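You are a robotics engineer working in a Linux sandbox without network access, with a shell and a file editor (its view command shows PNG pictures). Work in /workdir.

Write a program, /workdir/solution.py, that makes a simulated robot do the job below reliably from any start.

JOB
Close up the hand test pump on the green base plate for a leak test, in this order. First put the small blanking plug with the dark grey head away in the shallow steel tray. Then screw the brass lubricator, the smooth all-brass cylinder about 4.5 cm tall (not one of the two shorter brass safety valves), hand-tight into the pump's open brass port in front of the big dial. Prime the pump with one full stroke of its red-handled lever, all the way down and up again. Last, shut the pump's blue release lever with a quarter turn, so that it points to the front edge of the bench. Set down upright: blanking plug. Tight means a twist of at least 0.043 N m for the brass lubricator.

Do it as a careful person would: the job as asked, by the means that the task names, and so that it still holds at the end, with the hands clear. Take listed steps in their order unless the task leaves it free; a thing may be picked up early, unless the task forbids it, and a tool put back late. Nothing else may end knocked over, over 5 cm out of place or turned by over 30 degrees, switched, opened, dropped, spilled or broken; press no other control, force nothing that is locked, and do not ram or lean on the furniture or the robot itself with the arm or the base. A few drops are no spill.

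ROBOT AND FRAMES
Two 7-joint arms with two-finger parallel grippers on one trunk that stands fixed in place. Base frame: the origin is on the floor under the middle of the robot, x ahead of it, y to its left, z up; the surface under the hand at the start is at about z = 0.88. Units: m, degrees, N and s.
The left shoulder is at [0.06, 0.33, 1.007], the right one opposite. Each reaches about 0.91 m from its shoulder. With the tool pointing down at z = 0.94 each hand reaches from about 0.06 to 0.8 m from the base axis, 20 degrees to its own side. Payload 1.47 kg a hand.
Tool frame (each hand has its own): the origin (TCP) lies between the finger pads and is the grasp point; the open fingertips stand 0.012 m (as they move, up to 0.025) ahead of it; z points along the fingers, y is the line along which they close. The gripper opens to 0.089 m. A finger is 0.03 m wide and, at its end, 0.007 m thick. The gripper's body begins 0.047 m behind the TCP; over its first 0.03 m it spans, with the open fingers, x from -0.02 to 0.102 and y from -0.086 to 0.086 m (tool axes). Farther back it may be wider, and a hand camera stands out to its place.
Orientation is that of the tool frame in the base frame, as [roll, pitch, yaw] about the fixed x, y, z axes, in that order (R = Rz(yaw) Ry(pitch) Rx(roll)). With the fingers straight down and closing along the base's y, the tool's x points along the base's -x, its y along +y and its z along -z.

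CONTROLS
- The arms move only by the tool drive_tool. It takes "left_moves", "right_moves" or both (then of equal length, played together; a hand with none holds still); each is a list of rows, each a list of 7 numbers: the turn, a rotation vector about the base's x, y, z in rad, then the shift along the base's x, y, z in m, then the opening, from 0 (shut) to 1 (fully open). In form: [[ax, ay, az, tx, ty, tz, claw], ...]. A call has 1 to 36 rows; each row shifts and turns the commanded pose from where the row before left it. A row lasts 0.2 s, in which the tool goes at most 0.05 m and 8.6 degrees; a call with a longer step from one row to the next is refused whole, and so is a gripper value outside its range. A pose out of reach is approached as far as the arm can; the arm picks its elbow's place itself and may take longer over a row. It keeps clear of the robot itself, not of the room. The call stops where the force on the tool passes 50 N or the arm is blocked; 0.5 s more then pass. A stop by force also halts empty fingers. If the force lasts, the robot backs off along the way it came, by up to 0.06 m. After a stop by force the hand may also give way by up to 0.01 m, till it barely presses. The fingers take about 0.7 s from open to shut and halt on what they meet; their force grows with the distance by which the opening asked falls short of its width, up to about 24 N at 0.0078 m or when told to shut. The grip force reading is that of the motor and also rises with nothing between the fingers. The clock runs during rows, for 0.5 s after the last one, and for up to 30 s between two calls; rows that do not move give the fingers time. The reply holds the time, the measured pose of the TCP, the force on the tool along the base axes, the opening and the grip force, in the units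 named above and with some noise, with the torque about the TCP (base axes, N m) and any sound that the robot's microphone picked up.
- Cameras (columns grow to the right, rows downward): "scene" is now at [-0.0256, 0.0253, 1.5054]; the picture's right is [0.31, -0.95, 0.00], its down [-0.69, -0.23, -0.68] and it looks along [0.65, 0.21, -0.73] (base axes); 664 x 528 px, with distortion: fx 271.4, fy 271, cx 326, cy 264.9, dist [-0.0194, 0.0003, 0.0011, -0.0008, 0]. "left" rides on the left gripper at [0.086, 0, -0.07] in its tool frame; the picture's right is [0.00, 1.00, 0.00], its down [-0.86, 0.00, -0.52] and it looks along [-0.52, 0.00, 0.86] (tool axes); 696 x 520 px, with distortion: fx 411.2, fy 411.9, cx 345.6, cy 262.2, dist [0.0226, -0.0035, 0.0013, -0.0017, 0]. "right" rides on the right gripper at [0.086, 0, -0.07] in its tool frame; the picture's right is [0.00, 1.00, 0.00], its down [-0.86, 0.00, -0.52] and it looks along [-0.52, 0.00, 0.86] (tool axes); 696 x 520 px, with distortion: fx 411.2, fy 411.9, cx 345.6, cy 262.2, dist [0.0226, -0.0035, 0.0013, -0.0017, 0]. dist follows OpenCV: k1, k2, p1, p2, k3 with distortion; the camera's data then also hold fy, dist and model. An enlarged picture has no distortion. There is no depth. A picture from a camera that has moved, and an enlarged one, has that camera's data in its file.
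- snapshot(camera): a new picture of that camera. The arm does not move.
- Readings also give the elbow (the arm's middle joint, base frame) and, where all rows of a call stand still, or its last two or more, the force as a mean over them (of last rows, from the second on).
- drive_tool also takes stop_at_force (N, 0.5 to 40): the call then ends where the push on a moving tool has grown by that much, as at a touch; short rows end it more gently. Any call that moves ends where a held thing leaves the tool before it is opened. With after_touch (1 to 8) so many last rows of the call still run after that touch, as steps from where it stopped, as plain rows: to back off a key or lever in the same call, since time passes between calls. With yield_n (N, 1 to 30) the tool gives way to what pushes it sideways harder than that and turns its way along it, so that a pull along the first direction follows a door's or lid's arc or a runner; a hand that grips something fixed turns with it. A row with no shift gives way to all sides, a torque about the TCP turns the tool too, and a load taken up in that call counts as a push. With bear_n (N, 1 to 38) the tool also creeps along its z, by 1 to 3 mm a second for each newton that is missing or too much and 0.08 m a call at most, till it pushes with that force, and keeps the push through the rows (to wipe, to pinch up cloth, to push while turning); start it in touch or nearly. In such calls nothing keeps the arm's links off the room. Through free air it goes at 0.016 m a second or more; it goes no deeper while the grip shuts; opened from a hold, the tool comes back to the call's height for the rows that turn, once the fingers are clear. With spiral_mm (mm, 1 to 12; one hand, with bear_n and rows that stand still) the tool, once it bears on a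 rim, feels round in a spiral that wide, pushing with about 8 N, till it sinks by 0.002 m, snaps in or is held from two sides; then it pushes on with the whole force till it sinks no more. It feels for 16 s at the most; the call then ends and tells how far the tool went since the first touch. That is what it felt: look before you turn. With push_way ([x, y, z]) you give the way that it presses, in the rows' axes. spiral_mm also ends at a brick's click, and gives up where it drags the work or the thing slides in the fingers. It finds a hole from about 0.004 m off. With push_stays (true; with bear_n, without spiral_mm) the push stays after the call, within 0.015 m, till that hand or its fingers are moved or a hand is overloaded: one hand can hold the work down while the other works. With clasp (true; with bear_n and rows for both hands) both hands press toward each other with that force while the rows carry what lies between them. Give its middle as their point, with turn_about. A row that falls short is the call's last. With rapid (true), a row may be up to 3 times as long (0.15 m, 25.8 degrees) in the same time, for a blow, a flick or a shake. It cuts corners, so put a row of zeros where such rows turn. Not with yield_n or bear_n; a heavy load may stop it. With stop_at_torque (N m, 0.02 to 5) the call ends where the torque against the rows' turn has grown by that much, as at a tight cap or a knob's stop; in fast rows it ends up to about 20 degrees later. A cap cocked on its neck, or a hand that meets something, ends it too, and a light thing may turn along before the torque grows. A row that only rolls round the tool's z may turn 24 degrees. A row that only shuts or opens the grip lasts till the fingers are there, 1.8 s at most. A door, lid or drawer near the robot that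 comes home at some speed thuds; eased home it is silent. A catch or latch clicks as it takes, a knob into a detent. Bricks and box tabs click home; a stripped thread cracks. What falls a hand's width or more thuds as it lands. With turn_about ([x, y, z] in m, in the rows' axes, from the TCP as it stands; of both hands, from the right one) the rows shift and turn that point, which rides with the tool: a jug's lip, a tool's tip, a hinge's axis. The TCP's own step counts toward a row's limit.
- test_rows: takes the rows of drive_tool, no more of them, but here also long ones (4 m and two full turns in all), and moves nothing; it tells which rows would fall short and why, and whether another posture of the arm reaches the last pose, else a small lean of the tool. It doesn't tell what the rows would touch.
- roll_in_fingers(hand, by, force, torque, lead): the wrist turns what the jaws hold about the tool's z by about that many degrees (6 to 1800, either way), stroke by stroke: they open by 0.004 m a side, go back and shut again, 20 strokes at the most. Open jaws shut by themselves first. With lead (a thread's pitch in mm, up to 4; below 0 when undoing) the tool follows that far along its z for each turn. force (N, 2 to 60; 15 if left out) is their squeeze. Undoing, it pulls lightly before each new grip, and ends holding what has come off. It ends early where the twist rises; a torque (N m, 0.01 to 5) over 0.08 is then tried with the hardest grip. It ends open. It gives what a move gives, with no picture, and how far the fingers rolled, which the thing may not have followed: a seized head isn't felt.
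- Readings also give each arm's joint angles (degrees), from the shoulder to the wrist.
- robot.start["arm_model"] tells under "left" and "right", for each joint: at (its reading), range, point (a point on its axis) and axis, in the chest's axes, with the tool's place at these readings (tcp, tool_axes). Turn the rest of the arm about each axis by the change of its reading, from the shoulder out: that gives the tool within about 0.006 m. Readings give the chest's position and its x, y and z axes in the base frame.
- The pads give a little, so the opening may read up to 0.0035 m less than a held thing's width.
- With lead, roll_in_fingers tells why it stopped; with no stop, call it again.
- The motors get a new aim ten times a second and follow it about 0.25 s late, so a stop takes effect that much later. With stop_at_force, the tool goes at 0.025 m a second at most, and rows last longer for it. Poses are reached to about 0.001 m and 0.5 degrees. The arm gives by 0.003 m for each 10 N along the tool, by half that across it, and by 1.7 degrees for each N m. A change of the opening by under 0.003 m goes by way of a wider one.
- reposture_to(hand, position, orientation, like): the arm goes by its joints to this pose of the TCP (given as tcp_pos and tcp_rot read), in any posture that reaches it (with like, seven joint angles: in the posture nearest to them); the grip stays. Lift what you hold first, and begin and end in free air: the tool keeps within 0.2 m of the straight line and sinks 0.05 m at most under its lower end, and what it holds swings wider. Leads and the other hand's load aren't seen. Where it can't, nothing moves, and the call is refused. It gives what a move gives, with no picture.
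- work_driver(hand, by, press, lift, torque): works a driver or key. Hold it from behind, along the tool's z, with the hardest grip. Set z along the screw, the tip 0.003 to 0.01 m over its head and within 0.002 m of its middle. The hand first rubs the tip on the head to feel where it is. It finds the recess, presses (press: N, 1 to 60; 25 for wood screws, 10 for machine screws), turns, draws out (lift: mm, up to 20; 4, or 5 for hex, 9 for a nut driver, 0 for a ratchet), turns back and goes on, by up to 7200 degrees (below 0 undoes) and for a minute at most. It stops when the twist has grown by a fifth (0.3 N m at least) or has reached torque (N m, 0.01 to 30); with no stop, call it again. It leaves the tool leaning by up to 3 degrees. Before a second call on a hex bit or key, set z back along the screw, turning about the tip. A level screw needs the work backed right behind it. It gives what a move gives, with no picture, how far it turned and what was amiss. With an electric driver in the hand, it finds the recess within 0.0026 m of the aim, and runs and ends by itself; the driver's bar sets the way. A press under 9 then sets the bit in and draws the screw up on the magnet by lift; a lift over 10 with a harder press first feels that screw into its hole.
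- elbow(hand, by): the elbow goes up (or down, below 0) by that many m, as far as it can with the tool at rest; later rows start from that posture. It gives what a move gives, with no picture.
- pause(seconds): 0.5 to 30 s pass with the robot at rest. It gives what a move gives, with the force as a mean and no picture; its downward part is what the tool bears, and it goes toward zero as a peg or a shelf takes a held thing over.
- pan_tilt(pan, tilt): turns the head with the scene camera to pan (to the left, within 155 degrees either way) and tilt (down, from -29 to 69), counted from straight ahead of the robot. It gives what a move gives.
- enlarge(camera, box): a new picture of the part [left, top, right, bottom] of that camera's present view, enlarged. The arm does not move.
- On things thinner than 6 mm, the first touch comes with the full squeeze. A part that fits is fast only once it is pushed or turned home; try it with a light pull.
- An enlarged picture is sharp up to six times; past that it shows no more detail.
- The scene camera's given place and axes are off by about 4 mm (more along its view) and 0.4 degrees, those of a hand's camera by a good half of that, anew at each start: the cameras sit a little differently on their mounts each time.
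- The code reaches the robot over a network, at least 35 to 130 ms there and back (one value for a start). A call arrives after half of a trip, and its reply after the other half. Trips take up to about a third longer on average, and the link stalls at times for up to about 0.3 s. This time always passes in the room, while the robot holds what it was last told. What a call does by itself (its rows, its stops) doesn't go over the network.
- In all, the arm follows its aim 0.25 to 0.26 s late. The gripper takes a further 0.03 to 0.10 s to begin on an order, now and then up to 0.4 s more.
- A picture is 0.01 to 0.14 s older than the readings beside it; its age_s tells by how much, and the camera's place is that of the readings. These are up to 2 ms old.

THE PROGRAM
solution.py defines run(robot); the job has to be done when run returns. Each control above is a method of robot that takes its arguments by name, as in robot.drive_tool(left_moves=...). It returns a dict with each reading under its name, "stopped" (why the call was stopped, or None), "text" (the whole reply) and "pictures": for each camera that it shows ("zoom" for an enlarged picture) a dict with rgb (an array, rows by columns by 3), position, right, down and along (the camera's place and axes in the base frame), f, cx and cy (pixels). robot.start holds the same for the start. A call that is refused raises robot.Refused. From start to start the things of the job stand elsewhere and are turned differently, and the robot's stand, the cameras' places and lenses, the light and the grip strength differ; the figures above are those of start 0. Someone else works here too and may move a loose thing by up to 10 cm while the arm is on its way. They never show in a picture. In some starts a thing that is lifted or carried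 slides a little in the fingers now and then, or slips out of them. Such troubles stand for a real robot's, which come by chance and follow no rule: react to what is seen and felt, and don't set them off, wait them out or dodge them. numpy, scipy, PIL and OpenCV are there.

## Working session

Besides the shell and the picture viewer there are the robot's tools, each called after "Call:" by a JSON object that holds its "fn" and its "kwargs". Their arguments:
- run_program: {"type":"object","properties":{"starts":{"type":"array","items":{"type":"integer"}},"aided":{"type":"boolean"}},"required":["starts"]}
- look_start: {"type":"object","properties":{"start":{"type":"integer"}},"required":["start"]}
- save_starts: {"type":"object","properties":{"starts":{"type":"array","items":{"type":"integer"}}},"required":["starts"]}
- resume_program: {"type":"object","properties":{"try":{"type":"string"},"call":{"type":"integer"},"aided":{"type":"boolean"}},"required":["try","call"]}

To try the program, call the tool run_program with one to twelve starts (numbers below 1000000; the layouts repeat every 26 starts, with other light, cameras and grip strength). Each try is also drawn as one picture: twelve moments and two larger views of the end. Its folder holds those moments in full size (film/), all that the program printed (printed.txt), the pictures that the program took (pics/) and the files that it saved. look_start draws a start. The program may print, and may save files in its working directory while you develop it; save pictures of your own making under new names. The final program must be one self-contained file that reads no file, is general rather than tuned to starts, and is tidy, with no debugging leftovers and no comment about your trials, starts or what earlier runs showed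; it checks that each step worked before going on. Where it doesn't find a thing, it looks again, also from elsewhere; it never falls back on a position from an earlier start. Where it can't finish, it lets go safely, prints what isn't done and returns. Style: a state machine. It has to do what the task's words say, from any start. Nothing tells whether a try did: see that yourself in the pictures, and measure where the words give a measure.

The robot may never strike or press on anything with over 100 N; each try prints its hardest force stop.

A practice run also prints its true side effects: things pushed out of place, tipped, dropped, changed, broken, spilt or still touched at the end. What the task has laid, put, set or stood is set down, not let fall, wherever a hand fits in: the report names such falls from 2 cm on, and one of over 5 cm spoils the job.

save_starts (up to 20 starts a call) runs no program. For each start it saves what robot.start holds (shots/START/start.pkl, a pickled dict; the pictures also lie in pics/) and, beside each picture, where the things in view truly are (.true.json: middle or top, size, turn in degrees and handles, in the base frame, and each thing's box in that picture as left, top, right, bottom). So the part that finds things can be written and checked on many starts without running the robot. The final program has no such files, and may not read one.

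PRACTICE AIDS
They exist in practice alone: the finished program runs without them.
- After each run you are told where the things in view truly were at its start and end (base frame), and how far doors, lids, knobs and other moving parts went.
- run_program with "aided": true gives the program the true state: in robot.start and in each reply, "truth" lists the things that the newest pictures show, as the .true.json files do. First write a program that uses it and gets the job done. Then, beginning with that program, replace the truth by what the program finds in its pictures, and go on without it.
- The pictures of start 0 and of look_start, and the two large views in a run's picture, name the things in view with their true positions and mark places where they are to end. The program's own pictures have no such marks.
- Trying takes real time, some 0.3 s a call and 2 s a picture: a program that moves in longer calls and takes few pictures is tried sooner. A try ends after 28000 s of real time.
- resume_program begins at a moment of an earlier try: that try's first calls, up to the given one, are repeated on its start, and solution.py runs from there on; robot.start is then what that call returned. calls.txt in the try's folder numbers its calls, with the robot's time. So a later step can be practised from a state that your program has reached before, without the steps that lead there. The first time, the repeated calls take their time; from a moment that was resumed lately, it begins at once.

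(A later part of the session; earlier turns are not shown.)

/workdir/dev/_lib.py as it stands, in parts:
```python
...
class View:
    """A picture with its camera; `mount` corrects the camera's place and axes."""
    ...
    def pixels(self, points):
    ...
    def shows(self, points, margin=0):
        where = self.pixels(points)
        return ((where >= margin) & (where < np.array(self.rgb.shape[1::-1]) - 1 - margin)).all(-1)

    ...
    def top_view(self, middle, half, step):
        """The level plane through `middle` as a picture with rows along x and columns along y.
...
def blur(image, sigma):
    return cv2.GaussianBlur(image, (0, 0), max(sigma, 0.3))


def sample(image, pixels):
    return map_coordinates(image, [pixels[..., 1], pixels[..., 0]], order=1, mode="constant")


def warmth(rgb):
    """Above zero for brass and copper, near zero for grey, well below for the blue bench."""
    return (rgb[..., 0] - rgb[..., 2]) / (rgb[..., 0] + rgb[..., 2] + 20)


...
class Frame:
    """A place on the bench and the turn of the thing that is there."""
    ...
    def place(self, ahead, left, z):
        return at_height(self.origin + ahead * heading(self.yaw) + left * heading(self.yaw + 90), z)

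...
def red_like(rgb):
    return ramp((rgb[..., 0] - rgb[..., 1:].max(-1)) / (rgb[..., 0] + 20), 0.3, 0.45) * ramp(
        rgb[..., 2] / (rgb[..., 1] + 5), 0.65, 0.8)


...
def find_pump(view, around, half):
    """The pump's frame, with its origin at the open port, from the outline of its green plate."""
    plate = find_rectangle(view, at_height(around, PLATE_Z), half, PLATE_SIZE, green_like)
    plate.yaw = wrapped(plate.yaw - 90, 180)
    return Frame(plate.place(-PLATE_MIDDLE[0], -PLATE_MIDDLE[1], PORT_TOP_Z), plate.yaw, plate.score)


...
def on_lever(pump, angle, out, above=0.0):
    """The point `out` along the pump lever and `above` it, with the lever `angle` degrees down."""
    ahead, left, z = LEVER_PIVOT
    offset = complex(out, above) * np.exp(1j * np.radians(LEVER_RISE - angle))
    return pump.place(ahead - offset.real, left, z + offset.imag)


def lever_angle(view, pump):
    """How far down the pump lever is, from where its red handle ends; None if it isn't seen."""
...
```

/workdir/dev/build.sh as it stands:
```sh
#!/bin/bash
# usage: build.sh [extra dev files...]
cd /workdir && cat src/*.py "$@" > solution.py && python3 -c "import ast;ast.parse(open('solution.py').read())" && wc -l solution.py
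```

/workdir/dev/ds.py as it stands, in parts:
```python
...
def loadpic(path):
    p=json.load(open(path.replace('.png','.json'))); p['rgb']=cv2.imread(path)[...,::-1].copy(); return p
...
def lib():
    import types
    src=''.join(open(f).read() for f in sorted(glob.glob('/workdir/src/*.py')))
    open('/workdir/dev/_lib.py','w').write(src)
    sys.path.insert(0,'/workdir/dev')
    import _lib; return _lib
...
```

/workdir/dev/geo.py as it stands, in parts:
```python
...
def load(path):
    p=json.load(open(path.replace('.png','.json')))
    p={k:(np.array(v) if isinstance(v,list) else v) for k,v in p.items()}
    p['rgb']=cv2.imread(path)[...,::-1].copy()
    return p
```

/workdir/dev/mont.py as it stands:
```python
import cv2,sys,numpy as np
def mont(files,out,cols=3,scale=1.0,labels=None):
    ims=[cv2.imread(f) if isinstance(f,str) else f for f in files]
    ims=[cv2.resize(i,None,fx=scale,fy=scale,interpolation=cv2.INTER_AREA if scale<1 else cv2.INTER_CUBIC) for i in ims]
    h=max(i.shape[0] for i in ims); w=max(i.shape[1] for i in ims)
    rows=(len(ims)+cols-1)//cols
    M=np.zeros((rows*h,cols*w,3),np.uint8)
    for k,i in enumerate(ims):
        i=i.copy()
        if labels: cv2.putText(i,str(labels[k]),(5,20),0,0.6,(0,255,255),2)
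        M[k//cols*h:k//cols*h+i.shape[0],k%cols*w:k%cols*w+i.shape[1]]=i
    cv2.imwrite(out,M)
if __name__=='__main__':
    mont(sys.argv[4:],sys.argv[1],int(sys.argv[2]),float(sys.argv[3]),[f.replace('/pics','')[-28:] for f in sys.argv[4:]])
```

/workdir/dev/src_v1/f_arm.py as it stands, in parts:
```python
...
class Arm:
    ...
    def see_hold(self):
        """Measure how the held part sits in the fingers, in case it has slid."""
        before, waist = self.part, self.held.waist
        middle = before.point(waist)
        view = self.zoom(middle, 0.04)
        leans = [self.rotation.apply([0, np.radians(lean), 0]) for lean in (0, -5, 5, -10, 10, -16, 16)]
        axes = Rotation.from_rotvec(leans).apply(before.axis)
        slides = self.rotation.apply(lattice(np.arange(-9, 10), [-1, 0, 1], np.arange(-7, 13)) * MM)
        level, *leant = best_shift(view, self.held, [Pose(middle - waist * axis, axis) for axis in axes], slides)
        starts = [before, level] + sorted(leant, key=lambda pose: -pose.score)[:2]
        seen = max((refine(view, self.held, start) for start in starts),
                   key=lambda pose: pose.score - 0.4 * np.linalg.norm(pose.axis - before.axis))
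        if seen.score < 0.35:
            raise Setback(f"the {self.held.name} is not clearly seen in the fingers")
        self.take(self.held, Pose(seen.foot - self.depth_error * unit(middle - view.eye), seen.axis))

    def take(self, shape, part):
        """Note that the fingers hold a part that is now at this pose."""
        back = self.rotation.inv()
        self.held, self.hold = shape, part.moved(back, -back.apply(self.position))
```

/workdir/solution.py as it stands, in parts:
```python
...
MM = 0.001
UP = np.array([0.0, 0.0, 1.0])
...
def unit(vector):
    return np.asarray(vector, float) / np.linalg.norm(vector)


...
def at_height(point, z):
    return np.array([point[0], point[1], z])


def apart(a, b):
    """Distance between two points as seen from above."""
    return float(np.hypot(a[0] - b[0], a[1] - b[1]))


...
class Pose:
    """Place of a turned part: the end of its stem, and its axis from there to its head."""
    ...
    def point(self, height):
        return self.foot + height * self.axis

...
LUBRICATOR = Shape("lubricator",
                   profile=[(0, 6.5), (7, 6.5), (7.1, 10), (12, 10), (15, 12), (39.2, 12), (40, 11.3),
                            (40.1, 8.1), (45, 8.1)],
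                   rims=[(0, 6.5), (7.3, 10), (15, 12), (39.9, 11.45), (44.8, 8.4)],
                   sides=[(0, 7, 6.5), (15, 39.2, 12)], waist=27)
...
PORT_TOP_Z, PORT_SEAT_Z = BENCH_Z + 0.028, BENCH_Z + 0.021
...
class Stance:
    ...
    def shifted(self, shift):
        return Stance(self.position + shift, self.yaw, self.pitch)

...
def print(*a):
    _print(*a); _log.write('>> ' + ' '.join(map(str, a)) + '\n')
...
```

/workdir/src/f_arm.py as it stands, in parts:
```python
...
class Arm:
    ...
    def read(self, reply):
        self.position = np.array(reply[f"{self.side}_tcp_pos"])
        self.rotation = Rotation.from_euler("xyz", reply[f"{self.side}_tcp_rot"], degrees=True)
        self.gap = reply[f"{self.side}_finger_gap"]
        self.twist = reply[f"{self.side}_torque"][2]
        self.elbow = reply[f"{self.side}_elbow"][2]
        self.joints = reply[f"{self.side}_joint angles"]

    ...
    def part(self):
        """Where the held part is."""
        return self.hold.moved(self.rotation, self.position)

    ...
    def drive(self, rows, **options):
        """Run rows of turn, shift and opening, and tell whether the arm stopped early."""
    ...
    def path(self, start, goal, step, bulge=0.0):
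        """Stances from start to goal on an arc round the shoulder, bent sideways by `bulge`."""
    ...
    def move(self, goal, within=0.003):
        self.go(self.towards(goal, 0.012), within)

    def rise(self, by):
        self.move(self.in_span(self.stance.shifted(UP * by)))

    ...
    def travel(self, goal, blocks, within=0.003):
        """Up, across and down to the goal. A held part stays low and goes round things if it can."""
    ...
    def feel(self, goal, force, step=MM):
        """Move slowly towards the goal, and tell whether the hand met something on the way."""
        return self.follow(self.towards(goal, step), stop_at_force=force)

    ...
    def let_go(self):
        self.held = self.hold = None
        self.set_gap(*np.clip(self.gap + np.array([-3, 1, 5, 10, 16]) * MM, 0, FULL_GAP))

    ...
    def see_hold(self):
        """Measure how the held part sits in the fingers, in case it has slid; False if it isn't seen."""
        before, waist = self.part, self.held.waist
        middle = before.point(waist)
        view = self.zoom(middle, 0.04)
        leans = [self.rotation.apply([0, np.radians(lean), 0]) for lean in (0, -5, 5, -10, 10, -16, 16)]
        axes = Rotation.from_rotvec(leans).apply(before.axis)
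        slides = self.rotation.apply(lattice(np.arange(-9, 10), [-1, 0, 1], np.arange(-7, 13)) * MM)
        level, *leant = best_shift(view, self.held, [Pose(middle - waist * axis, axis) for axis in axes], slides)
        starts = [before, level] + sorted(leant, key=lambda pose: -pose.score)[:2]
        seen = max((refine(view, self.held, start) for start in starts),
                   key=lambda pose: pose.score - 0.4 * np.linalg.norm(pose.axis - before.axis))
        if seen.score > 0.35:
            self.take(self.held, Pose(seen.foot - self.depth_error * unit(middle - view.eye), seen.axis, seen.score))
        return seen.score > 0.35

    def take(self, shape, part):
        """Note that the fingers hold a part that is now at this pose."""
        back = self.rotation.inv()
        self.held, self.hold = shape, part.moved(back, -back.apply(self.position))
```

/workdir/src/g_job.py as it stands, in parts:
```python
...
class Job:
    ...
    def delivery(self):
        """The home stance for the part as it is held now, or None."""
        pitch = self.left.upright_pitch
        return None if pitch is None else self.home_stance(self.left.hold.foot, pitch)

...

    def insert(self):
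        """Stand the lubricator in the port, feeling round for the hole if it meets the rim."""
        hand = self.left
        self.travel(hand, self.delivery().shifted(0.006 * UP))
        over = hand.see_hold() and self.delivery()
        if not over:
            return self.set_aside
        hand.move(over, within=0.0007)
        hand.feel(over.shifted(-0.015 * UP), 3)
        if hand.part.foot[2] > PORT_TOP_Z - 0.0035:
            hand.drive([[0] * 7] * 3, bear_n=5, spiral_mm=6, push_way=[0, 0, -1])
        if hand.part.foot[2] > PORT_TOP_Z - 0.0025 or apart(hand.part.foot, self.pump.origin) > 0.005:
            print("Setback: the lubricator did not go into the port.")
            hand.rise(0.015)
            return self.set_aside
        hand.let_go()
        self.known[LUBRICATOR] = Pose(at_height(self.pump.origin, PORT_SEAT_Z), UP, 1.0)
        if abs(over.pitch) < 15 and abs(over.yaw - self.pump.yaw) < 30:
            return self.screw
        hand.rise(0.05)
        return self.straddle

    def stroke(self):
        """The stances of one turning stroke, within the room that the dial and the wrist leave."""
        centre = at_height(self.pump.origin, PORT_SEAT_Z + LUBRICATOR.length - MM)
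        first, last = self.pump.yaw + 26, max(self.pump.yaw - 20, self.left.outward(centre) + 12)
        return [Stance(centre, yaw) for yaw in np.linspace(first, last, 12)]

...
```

```bash
cd /workdir; python3 - <<'E'
p='src/g_job.py'; s=open(p).read()
a=s.index('    def insert(self):'); b=s.index('    def stroke(self):')
s=s[:a]+'''    def insert(self):
        """Stand the lubricator in the port, feeling round for the hole if it meets the rim."""
        hand = self.left
        self.travel(hand, self.delivery().shifted(0.006 * UP))
        for spiral in (4, 5, 6):
            over = hand.see_hold() and self.delivery()
            if not over:
                break
            hand.move(over, within=0.0007)
            hand.feel(over.shifted(-0.015 * UP), 3)
            if hand.part.foot[2] > PORT_TOP_Z - 0.0035:
                hand.drive([[0] * 7] * 3, bear_n=5, spiral_mm=spiral, push_way=[0, 0, -1])
            if hand.part.foot[2] < PORT_TOP_Z - 0.0025 and apart(hand.part.foot, self.pump.origin) < 0.005:
                hand.let_go()
                self.known[LUBRICATOR] = Pose(at_height(self.pump.origin, PORT_SEAT_Z), UP, 1.0)
                if abs(over.pitch) < 15 and abs(over.yaw - self.pump.yaw) < 30:
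                    return self.screw
                hand.rise(0.05)
                return self.straddle
            print("Setback: the lubricator did not go into the port.")
            hand.rise(0.012)
        return self.set_aside

'''+s[b:]
open(p,'w').write(s)
p='src/f_arm.py'; s=open(p).read()
old='''        if seen.score > 0.35:
            self.take(self.held, Pose(seen.foot - self.depth_error * unit(middle - view.eye), seen.axis, seen.score))
        return seen.score > 0.35
'''
new='''        if seen.score < 0.35:
            return False
        seen.foot = seen.foot - self.depth_error * unit(middle - view.eye)
        if max(np.linalg.norm(seen.point(height) - before.point(height)) for height in (0, waist)) > 1.5 * MM:
            self.take(self.held, seen)
        return True
'''
assert old in s
s=s.replace(old,new)
open(p,'w').write(s)
E
dev/build.sh; grep -n "_log\|TRUTH" solution.py | head -2
```

```text
1590 solution.py
```

Call:
{"fn": "run_program", "kwargs": {"starts": [38,39,40]}}

```text
start 38: the program ran to its end; ended at 305 s after 170 calls; force stops 0; side effects: none; picture: runs/018_start38/film.png
truly, at the start (base frame, m): blanking plug middle [0.216, 0.389, 0.895], turned -54.0 degrees; steel parts tray top [0.313, 0.277, 0.883], turned 12.0 degrees; test port middle [0.595, 0.015, 0.898], turned -90.0 degrees; pump lever middle [0.584, -0.08, 1.033], turned to -0.0 degrees (shut 0.0, open 30.0); release lever middle [0.585, -0.181, 0.929], turned to 90.0 degrees (shut 0.0, open 90.0); rubber stamp middle [0.37, -0.106, 0.919], turned -80.0 degrees; pen middle [0.3, 0.014, 0.885], turned -85.0 degrees; brass lubricator middle [0.4, 0.144, 0.902], turned -90.0 degrees; index card middle [0.385, 0.029, 0.88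], turned -87.0 degrees; steel parts tray middle [0.313, 0.277, 0.891], turned 102.0 degrees
truly, at the end (base frame, m): blanking plug middle [0.312, 0.284, 0.899], turned -155.0 degrees; steel parts tray top [0.313, 0.277, 0.883], turned 12.0 degrees; test port middle [0.595, 0.015, 0.898], turned -90.0 degrees; pump lever middle [0.584, -0.08, 1.033], turned to -0.0 degrees (shut 0.0, open 30.0); release lever middle [0.585, -0.181, 0.929], turned to 90.0 degrees (shut 0.0, open 90.0); polishing mop middle [0.48, -0.44, 0.985], turned to 0.0 degrees (shut 0.0, open 360.0); polisher switch middle [0.412, -0.433, 0.908], turned to 0.0 degrees (shut 0.0, open 50.0); steel parts tray middle [0.313, 0.277, 0.891], turned 102.0 degrees; ink pad middle [0.29, -0.475, 0.888], turned -90.0 degrees; union nut on the gauge pipe middle [0.484, 0.494, 0.886], turned -89.0 degrees; rubber stamp middle [0.37, -0.106, 0.919], turned -80.0 degrees; union nut on the bent pipe middle [0.525, 0.436, 0.885], turned -90.0 degrees; pressure gauge middle [0.552, 0.483, 0.89], turned -89.0 degrees; thick copper pipe middle [0.544, 0.505, 0.887], turned -90.0 degrees
truly, parts that move: pump lever turns from 0 (shut) to 30 (open) degrees: -0 at the start, -0 to -0 on the way, -0 at the end; release lever turns from 0 (shut) to 90 (open) degrees: 90 at the start, 90 to 90 on the way, 90 at the end; polishing mop turns from 0 (shut) to 360 (open) degrees: 0 at the start, 0 to 0 on the way, 0 at the end; polisher switch turns from 0 (shut) to 50 (open) degrees: 0 at the start, 0 to 0 on the way, 0 at the end; valve lever turns from 0 (shut) to 60 (open) degrees: -0 at the start, -0 to -0 on the way, -0 at the end; gauge needle turns from 0 (shut) to 272 (open) degrees: -0 at the start,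 -0 to -0 on the way, -0 at the end; pump ram slides from -1 (shut) to 20 (open) mm: 0 at the start, 0 to 0 on the way, 0 at the end
Setback: the blanking plug was not where the fingers expected it.
Done: blanking plug stood in the tray.
Done: lubricator screwed in hand-tight.
Stopping: a lever of the pump was not found.
Not done: pump primed with one full stroke.
Not done: release lever shut.
Not done: blanking plug seen in the tray at the end.

start 39: the program ran to its end; ended at 428 s after 224 calls; force stops 0; side effects: none; picture: runs/018_start39/film.png
truly, at the start (base frame, m): blanking plug middle [0.326, 0.244, 0.895], turned 52.0 degrees; steel parts tray top [0.502, 0.231, 0.883], turned -36.0 degrees; test port middle [0.595, 0.015, 0.898], turned -90.0 degrees; pump lever middle [0.584, -0.08, 1.033], turned to -0.0 degrees (shut 0.0, open 30.0); release lever middle [0.585, -0.181, 0.929], turned to 90.0 degrees (shut 0.0, open 90.0); pen middle [0.388, -0.08, 0.885], turned -85.0 degrees; rubber stamp middle [0.458, -0.2, 0.919], turned -80.0 degrees; brass lubricator middle [0.488, 0.05, 0.902], turned -90.0 degrees; index card middle [0.473, -0.065, 0.88], turned -87.0 degrees
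truly, at the end (base frame, m): blanking plug middle [0.504, 0.232, 0.899], turned 77.0 degrees; steel parts tray top [0.502, 0.231, 0.883], turned -36.0 degrees; test port middle [0.595, 0.015, 0.898], turned -90.0 degrees; pump lever middle [0.584, -0.08, 1.033], turned to -0.0 degrees (shut 0.0, open 30.0); release lever middle [0.559, -0.155, 0.929], turned to -0.0 degrees (shut 0.0, open 90.0); polishing mop middle [0.48, -0.44, 0.985], turned to 0.0 degrees (shut 0.0, open 360.0); polisher switch middle [0.412, -0.433, 0.908], turned to 0.0 degrees (shut 0.0, open 50.0); ink pad middle [0.29, -0.475, 0.888], turned -90.0 degrees; rubber stamp middle [0.458, -0.2, 0.919], turned -80.0 degrees; union nut on the gauge pipe middle [0.484, 0.494, 0.886], turned -89.0 degrees; pressure gauge middle [0.552, 0.483, 0.89], turned -89.0 degrees; thick copper pipe middle [0.544, 0.505, 0.887], turned -90.0 degrees
truly, parts that move: pump lever turns from 0 (shut) to 30 (open) degrees: -0 at the start, -0 to 29.9 on the way, -0 at the end; release lever turns from 0 (shut) to 90 (open) degrees: 90 at the start, -0 to 90 on the way, -0 at the end; polishing mop turns from 0 (shut) to 360 (open) degrees: 0 at the start, 0 to 0 on the way, 0 at the end; polisher switch turns from 0 (shut) to 50 (open) degrees: 0 at the start, 0 to 0 on the way, 0 at the end; valve lever turns from 0 (shut) to 60 (open) degrees: -0 at the start, -0 to -0 on the way, -0 at the end; gauge needle turns from 0 (shut) to 272 (open) degrees: -0 at the start, -0 to -0 on the way, -0 at the end; pump ram slides from -1 (shut) to 20 (open) mm: 0 at the start, 0 to 18.3 on the way, 0 at the end
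Setback: the blanking plug slipped out of the fingers.
Done: blanking plug stood in the tray.
Done: lubricator screwed in hand-tight.
Done: pump primed with one full stroke.
Done: release lever shut.
Done: blanking plug seen in the tray at the end.

start 40: the program ran to its end; ended at 290 s after 167 calls; force stops 0; side effects: none; picture: runs/018_start40/film.png
truly, at the start (base frame, m): blanking plug middle [0.317, 0.28, 0.895], turned 12.0 degrees; steel parts tray top [0.611, 0.245, 0.883], turned 34.0 degrees; test port middle [0.595, 0.015, 0.898], turned -90.0 degrees; pump lever middle [0.584, -0.08, 1.033], turned to -0.0 degrees (shut 0.0, open 30.0); release lever middle [0.585, -0.181, 0.929], turned to 90.0 degrees (shut 0.0, open 90.0); rubber stamp middle [0.456, -0.2, 0.919], turned -80.0 degrees; pen middle [0.386, -0.08, 0.885], turned -85.0 degrees; brass lubricator middle [0.486, 0.05, 0.902], turned -90.0 degrees; polishing mop middle [0.48, -0.44, 0.985], turned to 0.0 degrees (shut 0.0, open 360.0); index card middle [0.471, -0.065, 0.88], turned -87.0 degrees; polisher switch middle [0.412, -0.433, 0.908], turned to 0.0 degrees (shut 0.0, open 50.0)
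truly, at the end (base frame, m): blanking plug middle [0.61, 0.246, 0.899], turned 15.0 degrees; steel parts tray top [0.611, 0.245, 0.883], turned 34.0 degrees; test port middle [0.595, 0.015, 0.898], turned -90.0 degrees; pump lever middle [0.584, -0.08, 1.033], turned to -0.0 degrees (shut 0.0, open 30.0); release lever middle [0.585, -0.181, 0.929], turned to 90.0 degrees (shut 0.0, open 90.0); polishing mop middle [0.48, -0.44, 0.985], turned to 0.0 degrees (shut 0.0, open 360.0); polisher switch middle [0.412, -0.433, 0.908], turned to 0.0 degrees (shut 0.0, open 50.0); ink pad middle [0.29, -0.475, 0.888], turned -90.0 degrees; rubber stamp middle [0.456, -0.2, 0.919], turned -80.0 degrees; union nut on the bent pipe middle [0.525, 0.436, 0.885], turned -90.0 degrees; pressure gauge middle [0.552, 0.483, 0.89], turned -89.0 degrees; thick copper pipe middle [0.544, 0.505, 0.887], turned -90.0 degrees
truly, parts that move: pump lever turns from 0 (shut) to 30 (open) degrees: -0 at the start, -0 to -0 on the way, -0 at the end; release lever turns from 0 (shut) to 90 (open) degrees: 90 at the start, 90 to 90 on the way, 90 at the end; polishing mop turns from 0 (shut) to 360 (open) degrees: 0 at the start, 0 to 0 on the way, 0 at the end; polisher switch turns from 0 (shut) to 50 (open) degrees: 0 at the start, 0 to 0 on the way, 0 at the end; valve lever turns from 0 (shut) to 60 (open) degrees: -0 at the start, -0 to -0 on the way, -0 at the end; pump ram slides from -1 (shut) to 20 (open) mm: 0 at the start, 0 to 0 on the way, 0 at the end; blowdown spindle turns from 0 (shut) to 720 (open) degrees: 0 at the start, 0 to 0 on the way, 0 at the end; gauge needle turns from 0 (shut) to 272 (open) degrees: -0 at the start, -0 to -0 on the way, -0 at the end
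Done: blanking plug stood in the tray.
Done: lubricator screwed in hand-tight.
Stopping: a lever of the pump was not found.
Not done: pump primed with one full stroke.
Not done: release lever shut.
Not done: blanking plug seen in the tray at the end.
```

```bash
cd /workdir; for s in 38 40; do ls runs/018_start$s/pics | grep png | tail -8; tail -14 runs/018_start$s/calls.txt | cut -c1-160; done; python3 dev/mont.py view/m.png 3 0.8 $(ls runs/018_start38/pics/*right*.png | tail -3) $(ls runs/018_start40/pics/*right*.png | tail -3)
```

```text
073_zoom.png
076_zoom.png
083_zoom.png
087_zoom.png
191_zoom.png
195_right.png
198_right.png
202_right.png
157 284.6 s drive_tool
158 285.8 s drive_tool
159 285.9 s enlarge
160 293.0 s drive_tool
161 296.1 s drive_tool
162 297.0 s drive_tool
163 297.1 s snapshot
164 298.8 s drive_tool
165 299.5 s drive_tool
166 299.6 s snapshot
167 301.2 s drive_tool
168 302.0 s drive_tool
169 302.1 s snapshot
170 305.2 s drive_tool
053_zoom.png
055_zoom.png
063_zoom.png
068_zoom.png
188_zoom.png
192_right.png
196_right.png
199_right.png
154 268.4 s drive_tool
155 269.6 s drive_tool
156 269.7 s enlarge
157 277.6 s drive_tool
158 280.6 s drive_tool
159 281.7 s drive_tool
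160 281.8 s snapshot
161 283.5 s drive_tool
162 284.3 s drive_tool
163 284.4 s snapshot
164 286.2 s drive_tool
165 287.0 s drive_tool
166 287.1 s snapshot
167 290.2 s drive_tool
```

View /workdir/view/m.png

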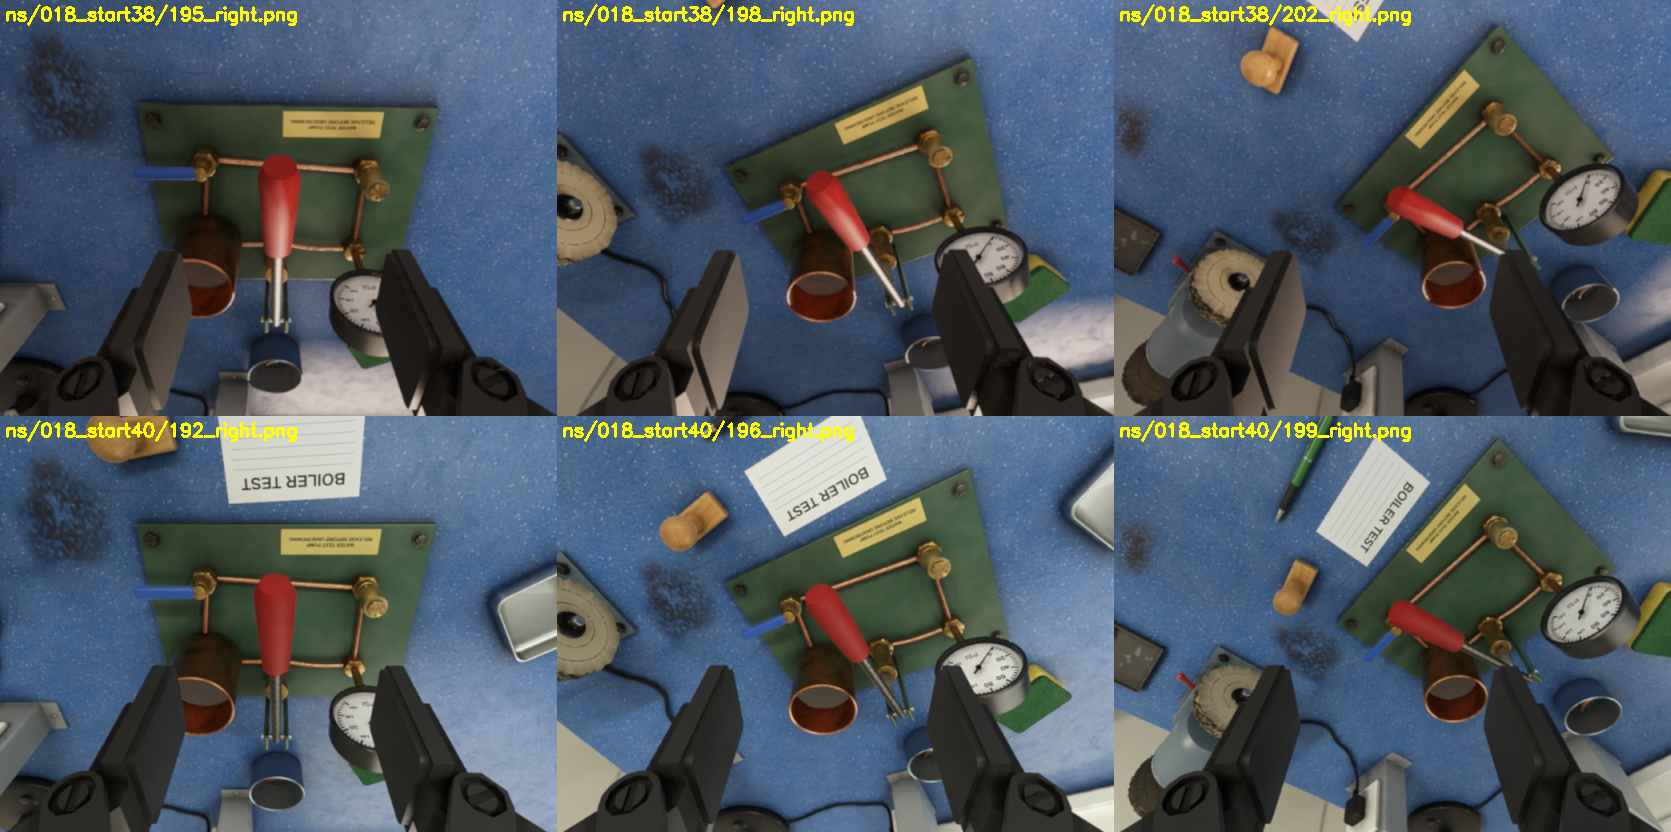

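```bash
cd /workdir; cat dev/ds.py; cat > dev/t_lever2.py <<'E'
import sys,glob,re,numpy as np
sys.path.insert(0,'dev'); from ds import *
L=lib()
for d in sorted(glob.glob('runs/01[1278]_*')):
    fs=sorted(glob.glob(d+'/pics/*_right.png'))
    fs=[f for f in fs if not f.split('/')[-1].startswith('000')]
    if not fs: continue
    for f in fs[:3]:
        v=L.View(loadpic(f))
        pump=L.find_pump(v,np.array([0.6,-0.07,0.88]),0.08)
        o=pump.origin; pump.origin=np.array([round((o[0]-.545)/.05)*.05+.545, round((o[1]-.015)/.05)*.05+.015,0.908]); pump.yaw=0
        red=L.red_like(v.rgb)
        pts=v.pixels([L.on_lever(pump,0,x) for x in np.arange(0.2,0.25,0.004)])
        c=v.rgb[int(pts[2,1]),int(pts[2,0])]
        print(f[5:], L.lever_angle(v,pump), c, L.sample(red,pts).round(1))
E
python3 dev/t_lever2.py
```

```text
import json,glob,numpy as np,cv2,sys,os
def loadpic(path):
    p=json.load(open(path.replace('.png','.json'))); p['rgb']=cv2.imread(path)[...,::-1].copy(); return p
def dataset(run):
    L=[l for l in json.load(open(run+'/log.json')) if 'tag' in l]
    F=sorted(glob.glob(run+'/pics/*.png'))[3:]
    assert len(L)==len(F),(len(L),len(F))
    for l,f in zip(L,F): l['file']=f
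    return L
def lib():
    import types
    src=''.join(open(f).read() for f in sorted(glob.glob('/workdir/src/*.py')))
    open('/workdir/dev/_lib.py','w').write(src)
    sys.path.insert(0,'/workdir/dev')
    import _lib; return _lib
def draw(S,view,shape,pose,scale=1,col=(0,255,0),im=None):
    if im is None: im=cv2.resize(np.ascontiguousarray(view.rgb[...,::-1]).astype(np.uint8),None,fx=scale,fy=scale,interpolation=cv2.INTER_CUBIC)
    pts,t=shape.outline(shape.frame(pose,view.eye)[1],0.0012); ax=shape.frame(pose,view.eye)[0]
    for u,v in (view.pixels(pose.foot+pts@ax)+.5)*scale-.5: cv2.circle(im,(int(u*16),int(v*16)),14,col,-1,cv2.LINE_AA,4)
    return im
def crop(im,uv,h):
    im=cv2.copyMakeBorder(im,h,h,h,h,0); u,v=int(uv[0]),int(uv[1]); return im[v:v+2*h,u:u+2*h]
def sheet(ims,cols,out,size=None):
    if size: ims=[cv2.resize(i,size,interpolation=cv2.INTER_AREA) for i in ims]
    while len(ims)%cols: ims.append(np.zeros_like(ims[0]))
    cv2.imwrite(out,np.vstack([np.hstack(ims[i:i+cols]) for i in range(0,len(ims),cols)]))
def mount_of(S,run):
    f=run+'/mount.npy'
    if not os.path.exists(f):
        L=dataset(run); sv=[loadpic(l['file']) for l in L if l['tag'] in('survey','survey2','tray') or l['tag'].startswith('hover ')]
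        np.save(f,S.fit_mount([sv[3]]+sv[:3]+sv[4:]))
    return np.load(f)
011_start0/pics/471_right.png 0.0 [176.  56.  48.] [1.  1.  0.9 0.9 1.  1.  1.  1.  0.  0.  0.  0.  0. ]
011_start0/pics/486_right.png 0.0 [177.  56.  48.] [1.  1.  0.9 1.  1.  1.  1.  1.  0.  0.  0.  0.  0. ]Traceback (most recent call last):
  File "/workdir/dev/t_lever2.py", line 14, in <module>
    c=v.rgb[int(pts[2,1]),int(pts[2,0])]
      ~~~~~^^^^^^^^^^^^^^^^^^^^^^^^^^^^^
IndexError: index 706 is out of bounds for axis 0 with size 520
```

```bash
cd /workdir; sed -i 's/for f in fs\[:3\]/for f in fs[:2]/' dev/t_lever2.py; python3 dev/t_lever2.py; cat runs/018_start38/pics/195_right.json
```

```text
011_start0/pics/471_right.png 0.0 [176.  56.  48.] [1.  1.  0.9 0.9 1.  1.  1.  1.  0.  0.  0.  0.  0. ]
011_start0/pics/486_right.png 0.0 [177.  56.  48.] [1.  1.  0.9 1.  1.  1.  1.  1.  0.  0.  0.  0.  0. ]
012_start1/pics/179_right.png 0.0 [153.  52.  47.] [1. 1. 1. 1. 1. 1. 1. 1. 0. 0. 0. 0. 0.]
012_start1/pics/193_right.png 0.0 [140.  45.  43.] [1. 1. 1. 1. 1. 1. 1. 1. 0. 0. 0. 0. 0.]
012_start10/pics/185_right.png 0.0 [151.  54.  51.] [1. 1. 1. 1. 1. 1. 1. 1. 0. 0. 0. 0. 0.]
012_start10/pics/199_right.png -1.0 [141.  50.  47.] [1.  1.  1.  0.9 1.  1.  1.  1.  0.  0.  0.  0.  0. ]
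012_start3/pics/183_right.png -1.0 [138.  44.  40.] [1.  1.  1.  0.8 0.9 1.  0.7 0.3 0.  0.  0.  0.  0. ]
012_start3/pics/198_right.png -1.0 [145.  47.  42.] [1.  1.  1.  1.  1.  0.9 0.8 0.5 0.  0.  0.  0.  0. ]
012_start6/pics/180_right.png 0.0 [151.  52.  47.] [1.  0.9 1.  0.9 1.  1.  1.  1.  0.  0.  0.  0.  0. ]
012_start6/pics/196_right.png 0.0 [157.  53.  48.] [1.  1.  1.  0.9 1.  1.  1.  1.  0.  0.  0.  0.  0. ]
017_start1/pics/174_right.png 0.0 [155.  53.  48.] [1. 1. 1. 1. 1. 1. 1. 1. 0. 0. 0. 0. 0.]
017_start1/pics/188_right.png 0.0 [147.  50.  45.] [1.  1.  1.  0.9 1.  1.  1.  1.  0.  0.  0.  0.  0. ]
017_start10/pics/172_right.png 0.0 [145.  53.  49.] [1.  1.  1.  1.  1.  1.  1.  0.9 0.  0.  0.  0.  0. ]
017_start10/pics/186_right.png 0.0 [154.  56.  51.] [1.  1.  1.  1.  1.  1.  0.9 1.  0.  0.  0.  0.  0. ]
017_start11/pics/214_right.png 0.0 [126.  41.  35.] [1.  1.  0.9 0.6 1.  1.  1.  1.  0.  0.  0.  0.  0. ]
017_start11/pics/229_right.png 0.0 [129.  40.  36.] [1.  1.  1.  0.9 1.  1.  1.  1.  0.  0.  0.  0.  0. ]
017_start3/pics/187_right.png -1.0 [143.  46.  41.] [1.  1.  1.  0.9 0.9 0.9 0.8 0.6 0.  0.  0.  0.  0. ]
017_start3/pics/202_right.png -1.0 [160.  52.  47.] [1.  1.  1.  1.  1.  1.  1.  0.3 0.  0.  0.  0.  0. ]
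017_start6/pics/211_right.png 0.0 [157.  53.  46.] [1.  1.  1.  0.9 1.  1.  1.  1.  0.  0.  0.  0.  0. ]
017_start6/pics/226_right.png 0.0 [179.  62.  56.] [1.  1.  1.  0.9 1.  1.  1.  1.  0.  0.  0.  0.  0. ]
017_start9/pics/181_right.png -1.0 [125.  41.  37.] [1.  1.  1.  0.7 0.8 0.9 1.  0.7 0.  0.  0.  0.  0. ]
017_start9/pics/197_right.png -1.0 [131.  44.  40.] [1.  1.  1.  0.9 0.8 0.9 0.9 0.6 0.  0.  0.  0.  0. ]
018_start38/pics/195_right.png None [138.  39.  31.] [0.6 0.6 0.5 0.4 0.4 0.3 0.3 0.4 0.  0.  0.  0.  0. ]
018_start38/pics/198_right.png None [158.  46.  38.] [0.7 0.7 0.6 0.5 0.4 0.5 0.5 0.1 0.  0.  0.  0.  0. ]
018_start39/pics/223_right.png 0.0 [184.  56.  48.] [1.  1.  1.  0.7 0.9 1.  0.9 0.9 0.  0.  0.  0.  0. ]
018_start39/pics/239_right.png 0.0 [173.  51.  45.] [1.  0.9 1.  0.6 0.9 0.9 0.9 1.  0.  0.  0.  0.  0. ]
018_start40/pics/192_right.png None [142.  42.  35.] [0.6 0.4 0.6 0.5 0.3 0.8 0.7 0.6 0.5 0.  0.  0.  0. ]
018_start40/pics/196_right.png 1.0 [157.  49.  40.] [0.7 0.8 0.6 0.6 0.5 0.7 0.7 0.5 0.1 0.  0.  0.  0. ]
{"position": [0.4486, -0.0794, 1.2187], "right": [-0.0153, 0.9999, -0.0006], "down": [0.8565, 0.0134, 0.516], "along": [0.516, 0.0074, -0.8566], "f": 411.2, "cx": 345.6, "cy": 262.2, "fy": 411.9, "dist": [0.0226, -0.0035, 0.0013, -0.0017, 0], "model": "radial", "age_s": 0.053}
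```

```bash
cd /workdir; ls shots | sort -n | tr '\n' ' '; cat dev/t_col.py | head -40; ls dev/t_*; sed -n 1,30p dev/t_lever.py
```

```text
0 1 2 3 4 5 6 7 8 9 10 11 12 13 14 15 16 17 18 19 20 21 22 23 24 25 from ds import *
S=lib(); np.set_printoptions(precision=2,suppress=True,linewidth=200)
for run in sorted(glob.glob('/workdir/runs/01[01]_*')):
    L=dataset(run); m=mount_of(S,run)
    for l in L:
        k=l['tag'].split(' ',1)
        if k[0] in('hoverzoom','fallen'):
            t=l['truth'][k[1]]; sh=S.PLUG if 'plug' in k[1] else S.LUBRICATOR; c=np.array(t['centre'])
            if t['tilt']==0: ps=[S.Pose(S.at_height(c,0.88),S.UP)]
            elif t['tilt']==180: ps=[S.Pose(S.at_height(c,0.88+sh.length),-S.UP)]
            else: ps=[S.Pose(c-sh.length/2*S.heading(t['yaw']+a),S.heading(t['yaw']+a)) for a in (90,-90)]
        else: continue
        v=S.View(loadpic(l['file']),m)
        p=max((S.refine(v,sh,p) for p in ps),key=lambda p:p.score)
        pts=sh.skin(p,v.eye); ax=sh.frame(p,v.eye)[0]; uv=v.pixels(p.foot+pts@ax); col=np.stack([S.sample(v.rgb[...,i],uv) for i in range(3)],-1)
        for nm,mk in (('brass',pts[:,2]<sh.steel),('steel',pts[:,2]>=sh.steel)):
            if mk.sum(): 
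                c=col[mk]; print(run[-2:],'%-26s'%l['tag'],t['tilt'],'%.2f'%p.score,nm,mk.sum(),'warm',np.percentile(S.warmth(c),[10,50,90]),'G',np.percentile((c[:,1]-c[:,2])/(c[:,0]-c[:,2]+1e-3),[10,50,90]),'R',np.percentile(c[:,0],[10,50,90]).round())
dev/t_bias.py
dev/t_cal.py
dev/t_cal2.py
dev/t_col.py
dev/t_dark.py
dev/t_dims.py
dev/t_fit.py
dev/t_hold.py
dev/t_lever.py
dev/t_lever2.py
dev/t_plate.py
dev/t_prof.py
dev/t_prof2.py
dev/t_rect.py
dev/t_room.py
dev/t_spot.py
dev/t_tray.py
dev/t_tray2.py
dev/t_v.py
from ds import *
S=lib(); np.set_printoptions(precision=4,suppress=True)
P='/workdir/runs/007_start0/pics/'
port=np.array([0.595,0.065,0.908])
for n in ('003','035','056'):
    v=S.View(loadpic(P+n+'_right.png'))
    f=S.find_plate(v,port+[0.05,-0.08,0],0.03); print(n,'plate',f.place(-0.05,0.08,0)-port,f.yaw,f.score)
    b=S.find_rectangle(v,np.array([0.585,-0.105,0.934]),0.05,np.array([0.056,0.013]),S.blue_like); print('  blade',b.origin-[0.585,-0.105,0.934],b.yaw,b.score)
v=S.View(loadpic(P+'003_right.png'))
piv=np.array([0.729,-0.03,0.98]); red=S.red_like(v.rgb)
r=np.arange(0.10,0.25,0.005)
for a in (0,10,20,30):
    pts=piv+r[:,None]*np.array([-np.cos(np.radians(20-a)),0,np.sin(np.radians(20-a))])
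    print(a,''.join('#' if x>.5 else '.' for x in S.sample(red,v.pixels(pts))))
cv2.imwrite('/workdir/view/m1.png',np.hstack([red*255,S.blue_like(v.rgb)*255]))
```

Call:
{"fn": "save_starts", "kwargs": {"starts": [1000,1001,1002,1003,1004,1005,1006,1007,1008,1009,1010,1011,1012,1013,1014,1015,1016,1017,1018,1019]}}

```text
shots/1000: start.pkl, pics/000_scene.true.json, pics/000_right.true.json, pics/000_left.true.json
shots/1001: start.pkl, pics/000_scene.true.json, pics/000_right.true.json, pics/000_left.true.json
shots/1002: start.pkl, pics/000_scene.true.json, pics/000_right.true.json, pics/000_left.true.json
shots/1003: start.pkl, pics/000_scene.true.json, pics/000_right.true.json, pics/000_left.true.json
shots/1004: start.pkl, pics/000_scene.true.json, pics/000_right.true.json, pics/000_left.true.json
shots/1005: start.pkl, pics/000_scene.true.json, pics/000_right.true.json, pics/000_left.true.json
shots/1006: start.pkl, pics/000_scene.true.json, pics/000_right.true.json, pics/000_left.true.json
shots/1007: start.pkl, pics/000_scene.true.json, pics/000_right.true.json, pics/000_left.true.json
shots/1008: start.pkl, pics/000_scene.true.json, pics/000_right.true.json, pics/000_left.true.json
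shots/1009: start.pkl, pics/000_scene.true.json, pics/000_right.true.json, pics/000_left.true.json
shots/1010: start.pkl, pics/000_scene.true.json, pics/000_right.true.json, pics/000_left.true.json
shots/1011: start.pkl, pics/000_scene.true.json, pics/000_right.true.json, pics/000_left.true.json
shots/1012: start.pkl, pics/000_scene.true.json, pics/000_right.true.json, pics/000_left.true.json
shots/1013: start.pkl, pics/000_scene.true.json, pics/000_right.true.json, pics/000_left.true.json
shots/1014: start.pkl, pics/000_scene.true.json, pics/000_right.true.json, pics/000_left.true.json
shots/1015: start.pkl, pics/000_scene.true.json, pics/000_right.true.json, pics/000_left.true.json
shots/1016: start.pkl, pics/000_scene.true.json, pics/000_right.true.json, pics/000_left.true.json
shots/1017: start.pkl, pics/000_scene.true.json, pics/000_right.true.json, pics/000_left.true.json
shots/1018: start.pkl, pics/000_scene.true.json, pics/000_right.true.json, pics/000_left.true.json
shots/1019: start.pkl, pics/000_scene.true.json, pics/000_right.true.json, pics/000_left.true.json
```

Call:
{"fn": "save_starts", "kwargs": {"starts": [1020,1021,1022,1023,1024,1025,1026,1027,1028,1029,1030,1031,1032,1033,1034,1035,1036,1037,1038,1039]}}

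```text
shots/1020: start.pkl, pics/000_scene.true.json, pics/000_right.true.json, pics/000_left.true.json
shots/1021: start.pkl, pics/000_scene.true.json, pics/000_right.true.json, pics/000_left.true.json
shots/1022: start.pkl, pics/000_scene.true.json, pics/000_right.true.json, pics/000_left.true.json
shots/1023: start.pkl, pics/000_scene.true.json, pics/000_right.true.json, pics/000_left.true.json
shots/1024: start.pkl, pics/000_scene.true.json, pics/000_right.true.json, pics/000_left.true.json
shots/1025: start.pkl, pics/000_scene.true.json, pics/000_right.true.json, pics/000_left.true.json
shots/1026: start.pkl, pics/000_scene.true.json, pics/000_right.true.json, pics/000_left.true.json
shots/1027: start.pkl, pics/000_scene.true.json, pics/000_right.true.json, pics/000_left.true.json
shots/1028: start.pkl, pics/000_scene.true.json, pics/000_right.true.json, pics/000_left.true.json
shots/1029: start.pkl, pics/000_scene.true.json, pics/000_right.true.json, pics/000_left.true.json
shots/1030: start.pkl, pics/000_scene.true.json, pics/000_right.true.json, pics/000_left.true.json
shots/1031: start.pkl, pics/000_scene.true.json, pics/000_right.true.json, pics/000_left.true.json
shots/1032: start.pkl, pics/000_scene.true.json, pics/000_right.true.json, pics/000_left.true.json
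shots/1033: start.pkl, pics/000_scene.true.json, pics/000_right.true.json, pics/000_left.true.json
shots/1034: start.pkl, pics/000_scene.true.json, pics/000_right.true.json, pics/000_left.true.json
shots/1035: start.pkl, pics/000_scene.true.json, pics/000_right.true.json, pics/000_left.true.json
shots/1036: start.pkl, pics/000_scene.true.json, pics/000_right.true.json, pics/000_left.true.json
shots/1037: start.pkl, pics/000_scene.true.json, pics/000_right.true.json, pics/000_left.true.json
shots/1038: start.pkl, pics/000_scene.true.json, pics/000_right.true.json, pics/000_left.true.json
shots/1039: start.pkl, pics/000_scene.true.json, pics/000_right.true.json, pics/000_left.true.json
```

```bash
cd /workdir; cat > dev/t_cast.py <<'E'
import sys,glob,re,numpy as np
sys.path.insert(0,'dev'); from ds import *
L=lib(); np.set_printoptions(precision=2,suppress=True,linewidth=200)
R={}
def col(v,pts):
    pts=np.array(pts); ok=v.shows(pts,2)
    if ok.sum()<3: return None
    uv=v.pixels(pts[ok]); im=L.blur(v.rgb,0.6)
    return np.median(np.stack([L.sample(im[...,i],uv) for i in range(3)],-1),0)
for s in sorted(int(d.split('/')[1]) for d in glob.glob('shots/*')):
    T={}
    for cam in ('scene','left','right'):
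        j=json.load(open(f'shots/{s}/pics/000_{cam}.true.json'))
        for t in (j if isinstance(j,list) else j.get('things',[])): T[t['name']]=t
    if 'test port' not in T: print('noport',s); continue
    pump=L.Frame(L.at_height(T['test port']['centre'],0.908),0)
    for cam in ('scene','left','right'):
        v=L.View(loadpic(f'shots/{s}/pics/000_{cam}.png'))
        im,seen,_=v.top_view(L.WORK_AREA,0.4,0.005)
        m=seen&(L.warmth(im)<-0.1)&(im[...,2]>50)
        b=np.median(im[m],0); R.setdefault((cam,'bench'),[]).append((s,b,b))
        for n,pts in (('red',[L.on_lever(pump,0,x) for x in np.arange(0.17,0.225,0.005)]),
                      ('blue',[pump.place(-0.01,-0.17-x,0.934) for x in np.arange(0.02,0.055,0.004)]),
                      ('green',[pump.place(-0.045,y,0.888) for y in np.arange(-0.19,-0.1,0.005)])):
            c=col(v,pts)
            if c is not None: R.setdefault((cam,n),[]).append((s,c,b))
import pickle; pickle.dump(R,open('dev/cast.pkl','wb'))
P=[0,5,50,95,100]
for k,v in R.items():
    c=np.array([x[1] for x in v]); b=np.array([x[2] for x in v]); w=c/b*np.array([75,100,145.])
    print(k,len(v),'G',np.percentile(c[:,1],P).round(),'R/G',np.percentile(c[:,0]/c[:,1],P),'B/G',np.percentile(c[:,2]/c[:,1],P))
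    if k[1]!='bench': print('      wb     ','G',np.percentile(w[:,1],P).round(),'R/G',np.percentile(w[:,0]/w[:,1],P),'B/G',np.percentile(w[:,2]/w[:,1],P))
    f={'bench':L.bench_like,'red':L.red_like,'blue':L.blue_like,'green':L.green_like}[k[1]]
    print('      like',np.sort(f(c))[:12])
E
python3 dev/t_cast.py
```

```text
('scene', 'bench') 66 G [ 75.  83. 103. 123. 135.] R/G [0.59 0.65 0.73 0.78 0.82] B/G [1.32 1.34 1.41 1.54 1.66]
      like [1. 1. 1. 1. 1. 1. 1. 1. 1. 1. 1. 1.]
('scene', 'red') 66 G [ 22.  28.  44.  78. 101.] R/G [1.6  1.83 2.99 3.88 4.15] B/G [0.58 0.82 0.92 1.02 1.07]
      wb      G [ 24.  29.  41.  73. 103.] R/G [1.78 2.01 2.99 4.18 4.45] B/G [0.59 0.85 0.94 1.01 1.03]
      like [0.   0.   0.04 0.04 0.1  0.49 0.5  0.52 0.53 0.54 0.57 0.58]
('scene', 'blue') 66 G [39. 45. 57. 75. 81.] R/G [0.56 0.6  0.69 0.8  0.82] B/G [0.78 0.95 1.69 2.02 2.09]
      wb      G [41. 44. 60. 69. 73.] R/G [0.55 0.61 0.72 0.83 0.88] B/G [0.77 0.97 1.75 2.01 2.04]
      like [0. 0. 0. 0. 0. 0. 0. 0. 0. 0. 0. 0.]
('scene', 'green') 66 G [41. 49. 63. 79. 99.] R/G [0.7  0.75 0.82 0.92 1.08] B/G [0.68 0.72 0.78 0.85 0.92]
      wb      G [48. 56. 62. 74. 92.] R/G [0.73 0.79 0.86 0.95 0.99] B/G [0.71 0.72 0.79 0.87 0.9 ]
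      like [0.   0.   0.33 0.76 0.82 1.   1.   1.   1.   1.   1.   1.  ]
('left', 'bench') 66 G [ 92.  95. 115. 136. 152.] R/G [0.61 0.68 0.73 0.77 0.79] B/G [1.31 1.34 1.4  1.52 1.57]
      like [1. 1. 1. 1. 1. 1. 1. 1. 1. 1. 1. 1.]
('left', 'red') 66 G [ 21.  30.  36.  72. 132.] R/G [0.87 0.94 1.04 3.63 4.2 ] B/G [0.85 0.88 1.   1.13 1.25]
      wb      G [ 23.  26.  33.  70. 100.] R/G [0.94 0.96 1.07 3.9  4.38] B/G [0.9  0.92 1.03 1.15 1.16]
      like [0. 0. 0. 0. 0. 0. 0. 0. 0. 0. 0. 0.]
('left', 'blue') 66 G [ 41.  57.  76.  90. 109.] R/G [0.54 0.55 0.62 0.75 1.03] B/G [0.96 1.5  1.88 2.07 2.16]
      wb      G [37. 58. 64. 73. 78.] R/G [0.55 0.57 0.64 0.77 1.09] B/G [0.96 1.58 1.95 2.09 2.16]
      like [0.   0.   0.   0.   0.   0.03 0.14 0.22 0.22 0.49 0.5  0.57]
('left', 'green') 66 G [ 49.  54.  70.  86. 102.] R/G [0.69 0.73 0.79 0.84 0.88] B/G [0.7  0.71 0.76 0.81 0.88]
      wb      G [53. 56. 62. 68. 69.] R/G [0.73 0.77 0.81 0.86 0.88] B/G [0.72 0.74 0.78 0.81 0.82]
      like [1. 1. 1. 1. 1. 1. 1. 1. 1. 1. 1. 1.]
('right', 'bench') 66 G [ 77. 100. 121. 144. 160.] R/G [0.65 0.67 0.73 0.78 0.79] B/G [1.27 1.32 1.38 1.51 1.52]
      like [1. 1. 1. 1. 1. 1. 1. 1. 1. 1. 1. 1.]
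('right', 'red') 66 G [ 23.  39.  56. 101. 108.] R/G [1.74 1.88 2.8  3.64 3.97] B/G [0.84 0.85 0.92 1.01 1.12]
      wb      G [23. 31. 47. 76. 91.] R/G [1.76 1.95 2.84 3.72 4.05] B/G [0.89 0.9  0.96 1.01 1.06]
      like [0.54 0.54 0.61 0.62 0.69 0.75 0.76 0.76 0.77 0.82 0.82 0.82]
('right', 'blue') 66 G [ 48.  61.  85. 104. 113.] R/G [0.55 0.6  0.69 0.81 0.89] B/G [0.99 1.15 1.72 1.94 2.07]
      wb      G [40. 50. 70. 82. 86.] R/G [0.6  0.62 0.7  0.83 0.87] B/G [0.95 1.21 1.8  1.98 2.03]
      like [0. 0. 0. 0. 0. 0. 0. 0. 0. 0. 0. 0.]
('right', 'green') 66 G [ 62.  67.  87. 113. 122.] R/G [0.72 0.74 0.83 0.92 1.  ] B/G [0.7  0.71 0.8  0.87 1.01]
      wb      G [60. 63. 71. 83. 91.] R/G [0.79 0.81 0.85 0.91 0.95] B/G [0.73 0.75 0.83 0.92 0.96]
      like [0.   0.   0.28 0.4  0.62 1.   1.   1.   1.   1.   1.   1.  ]
```

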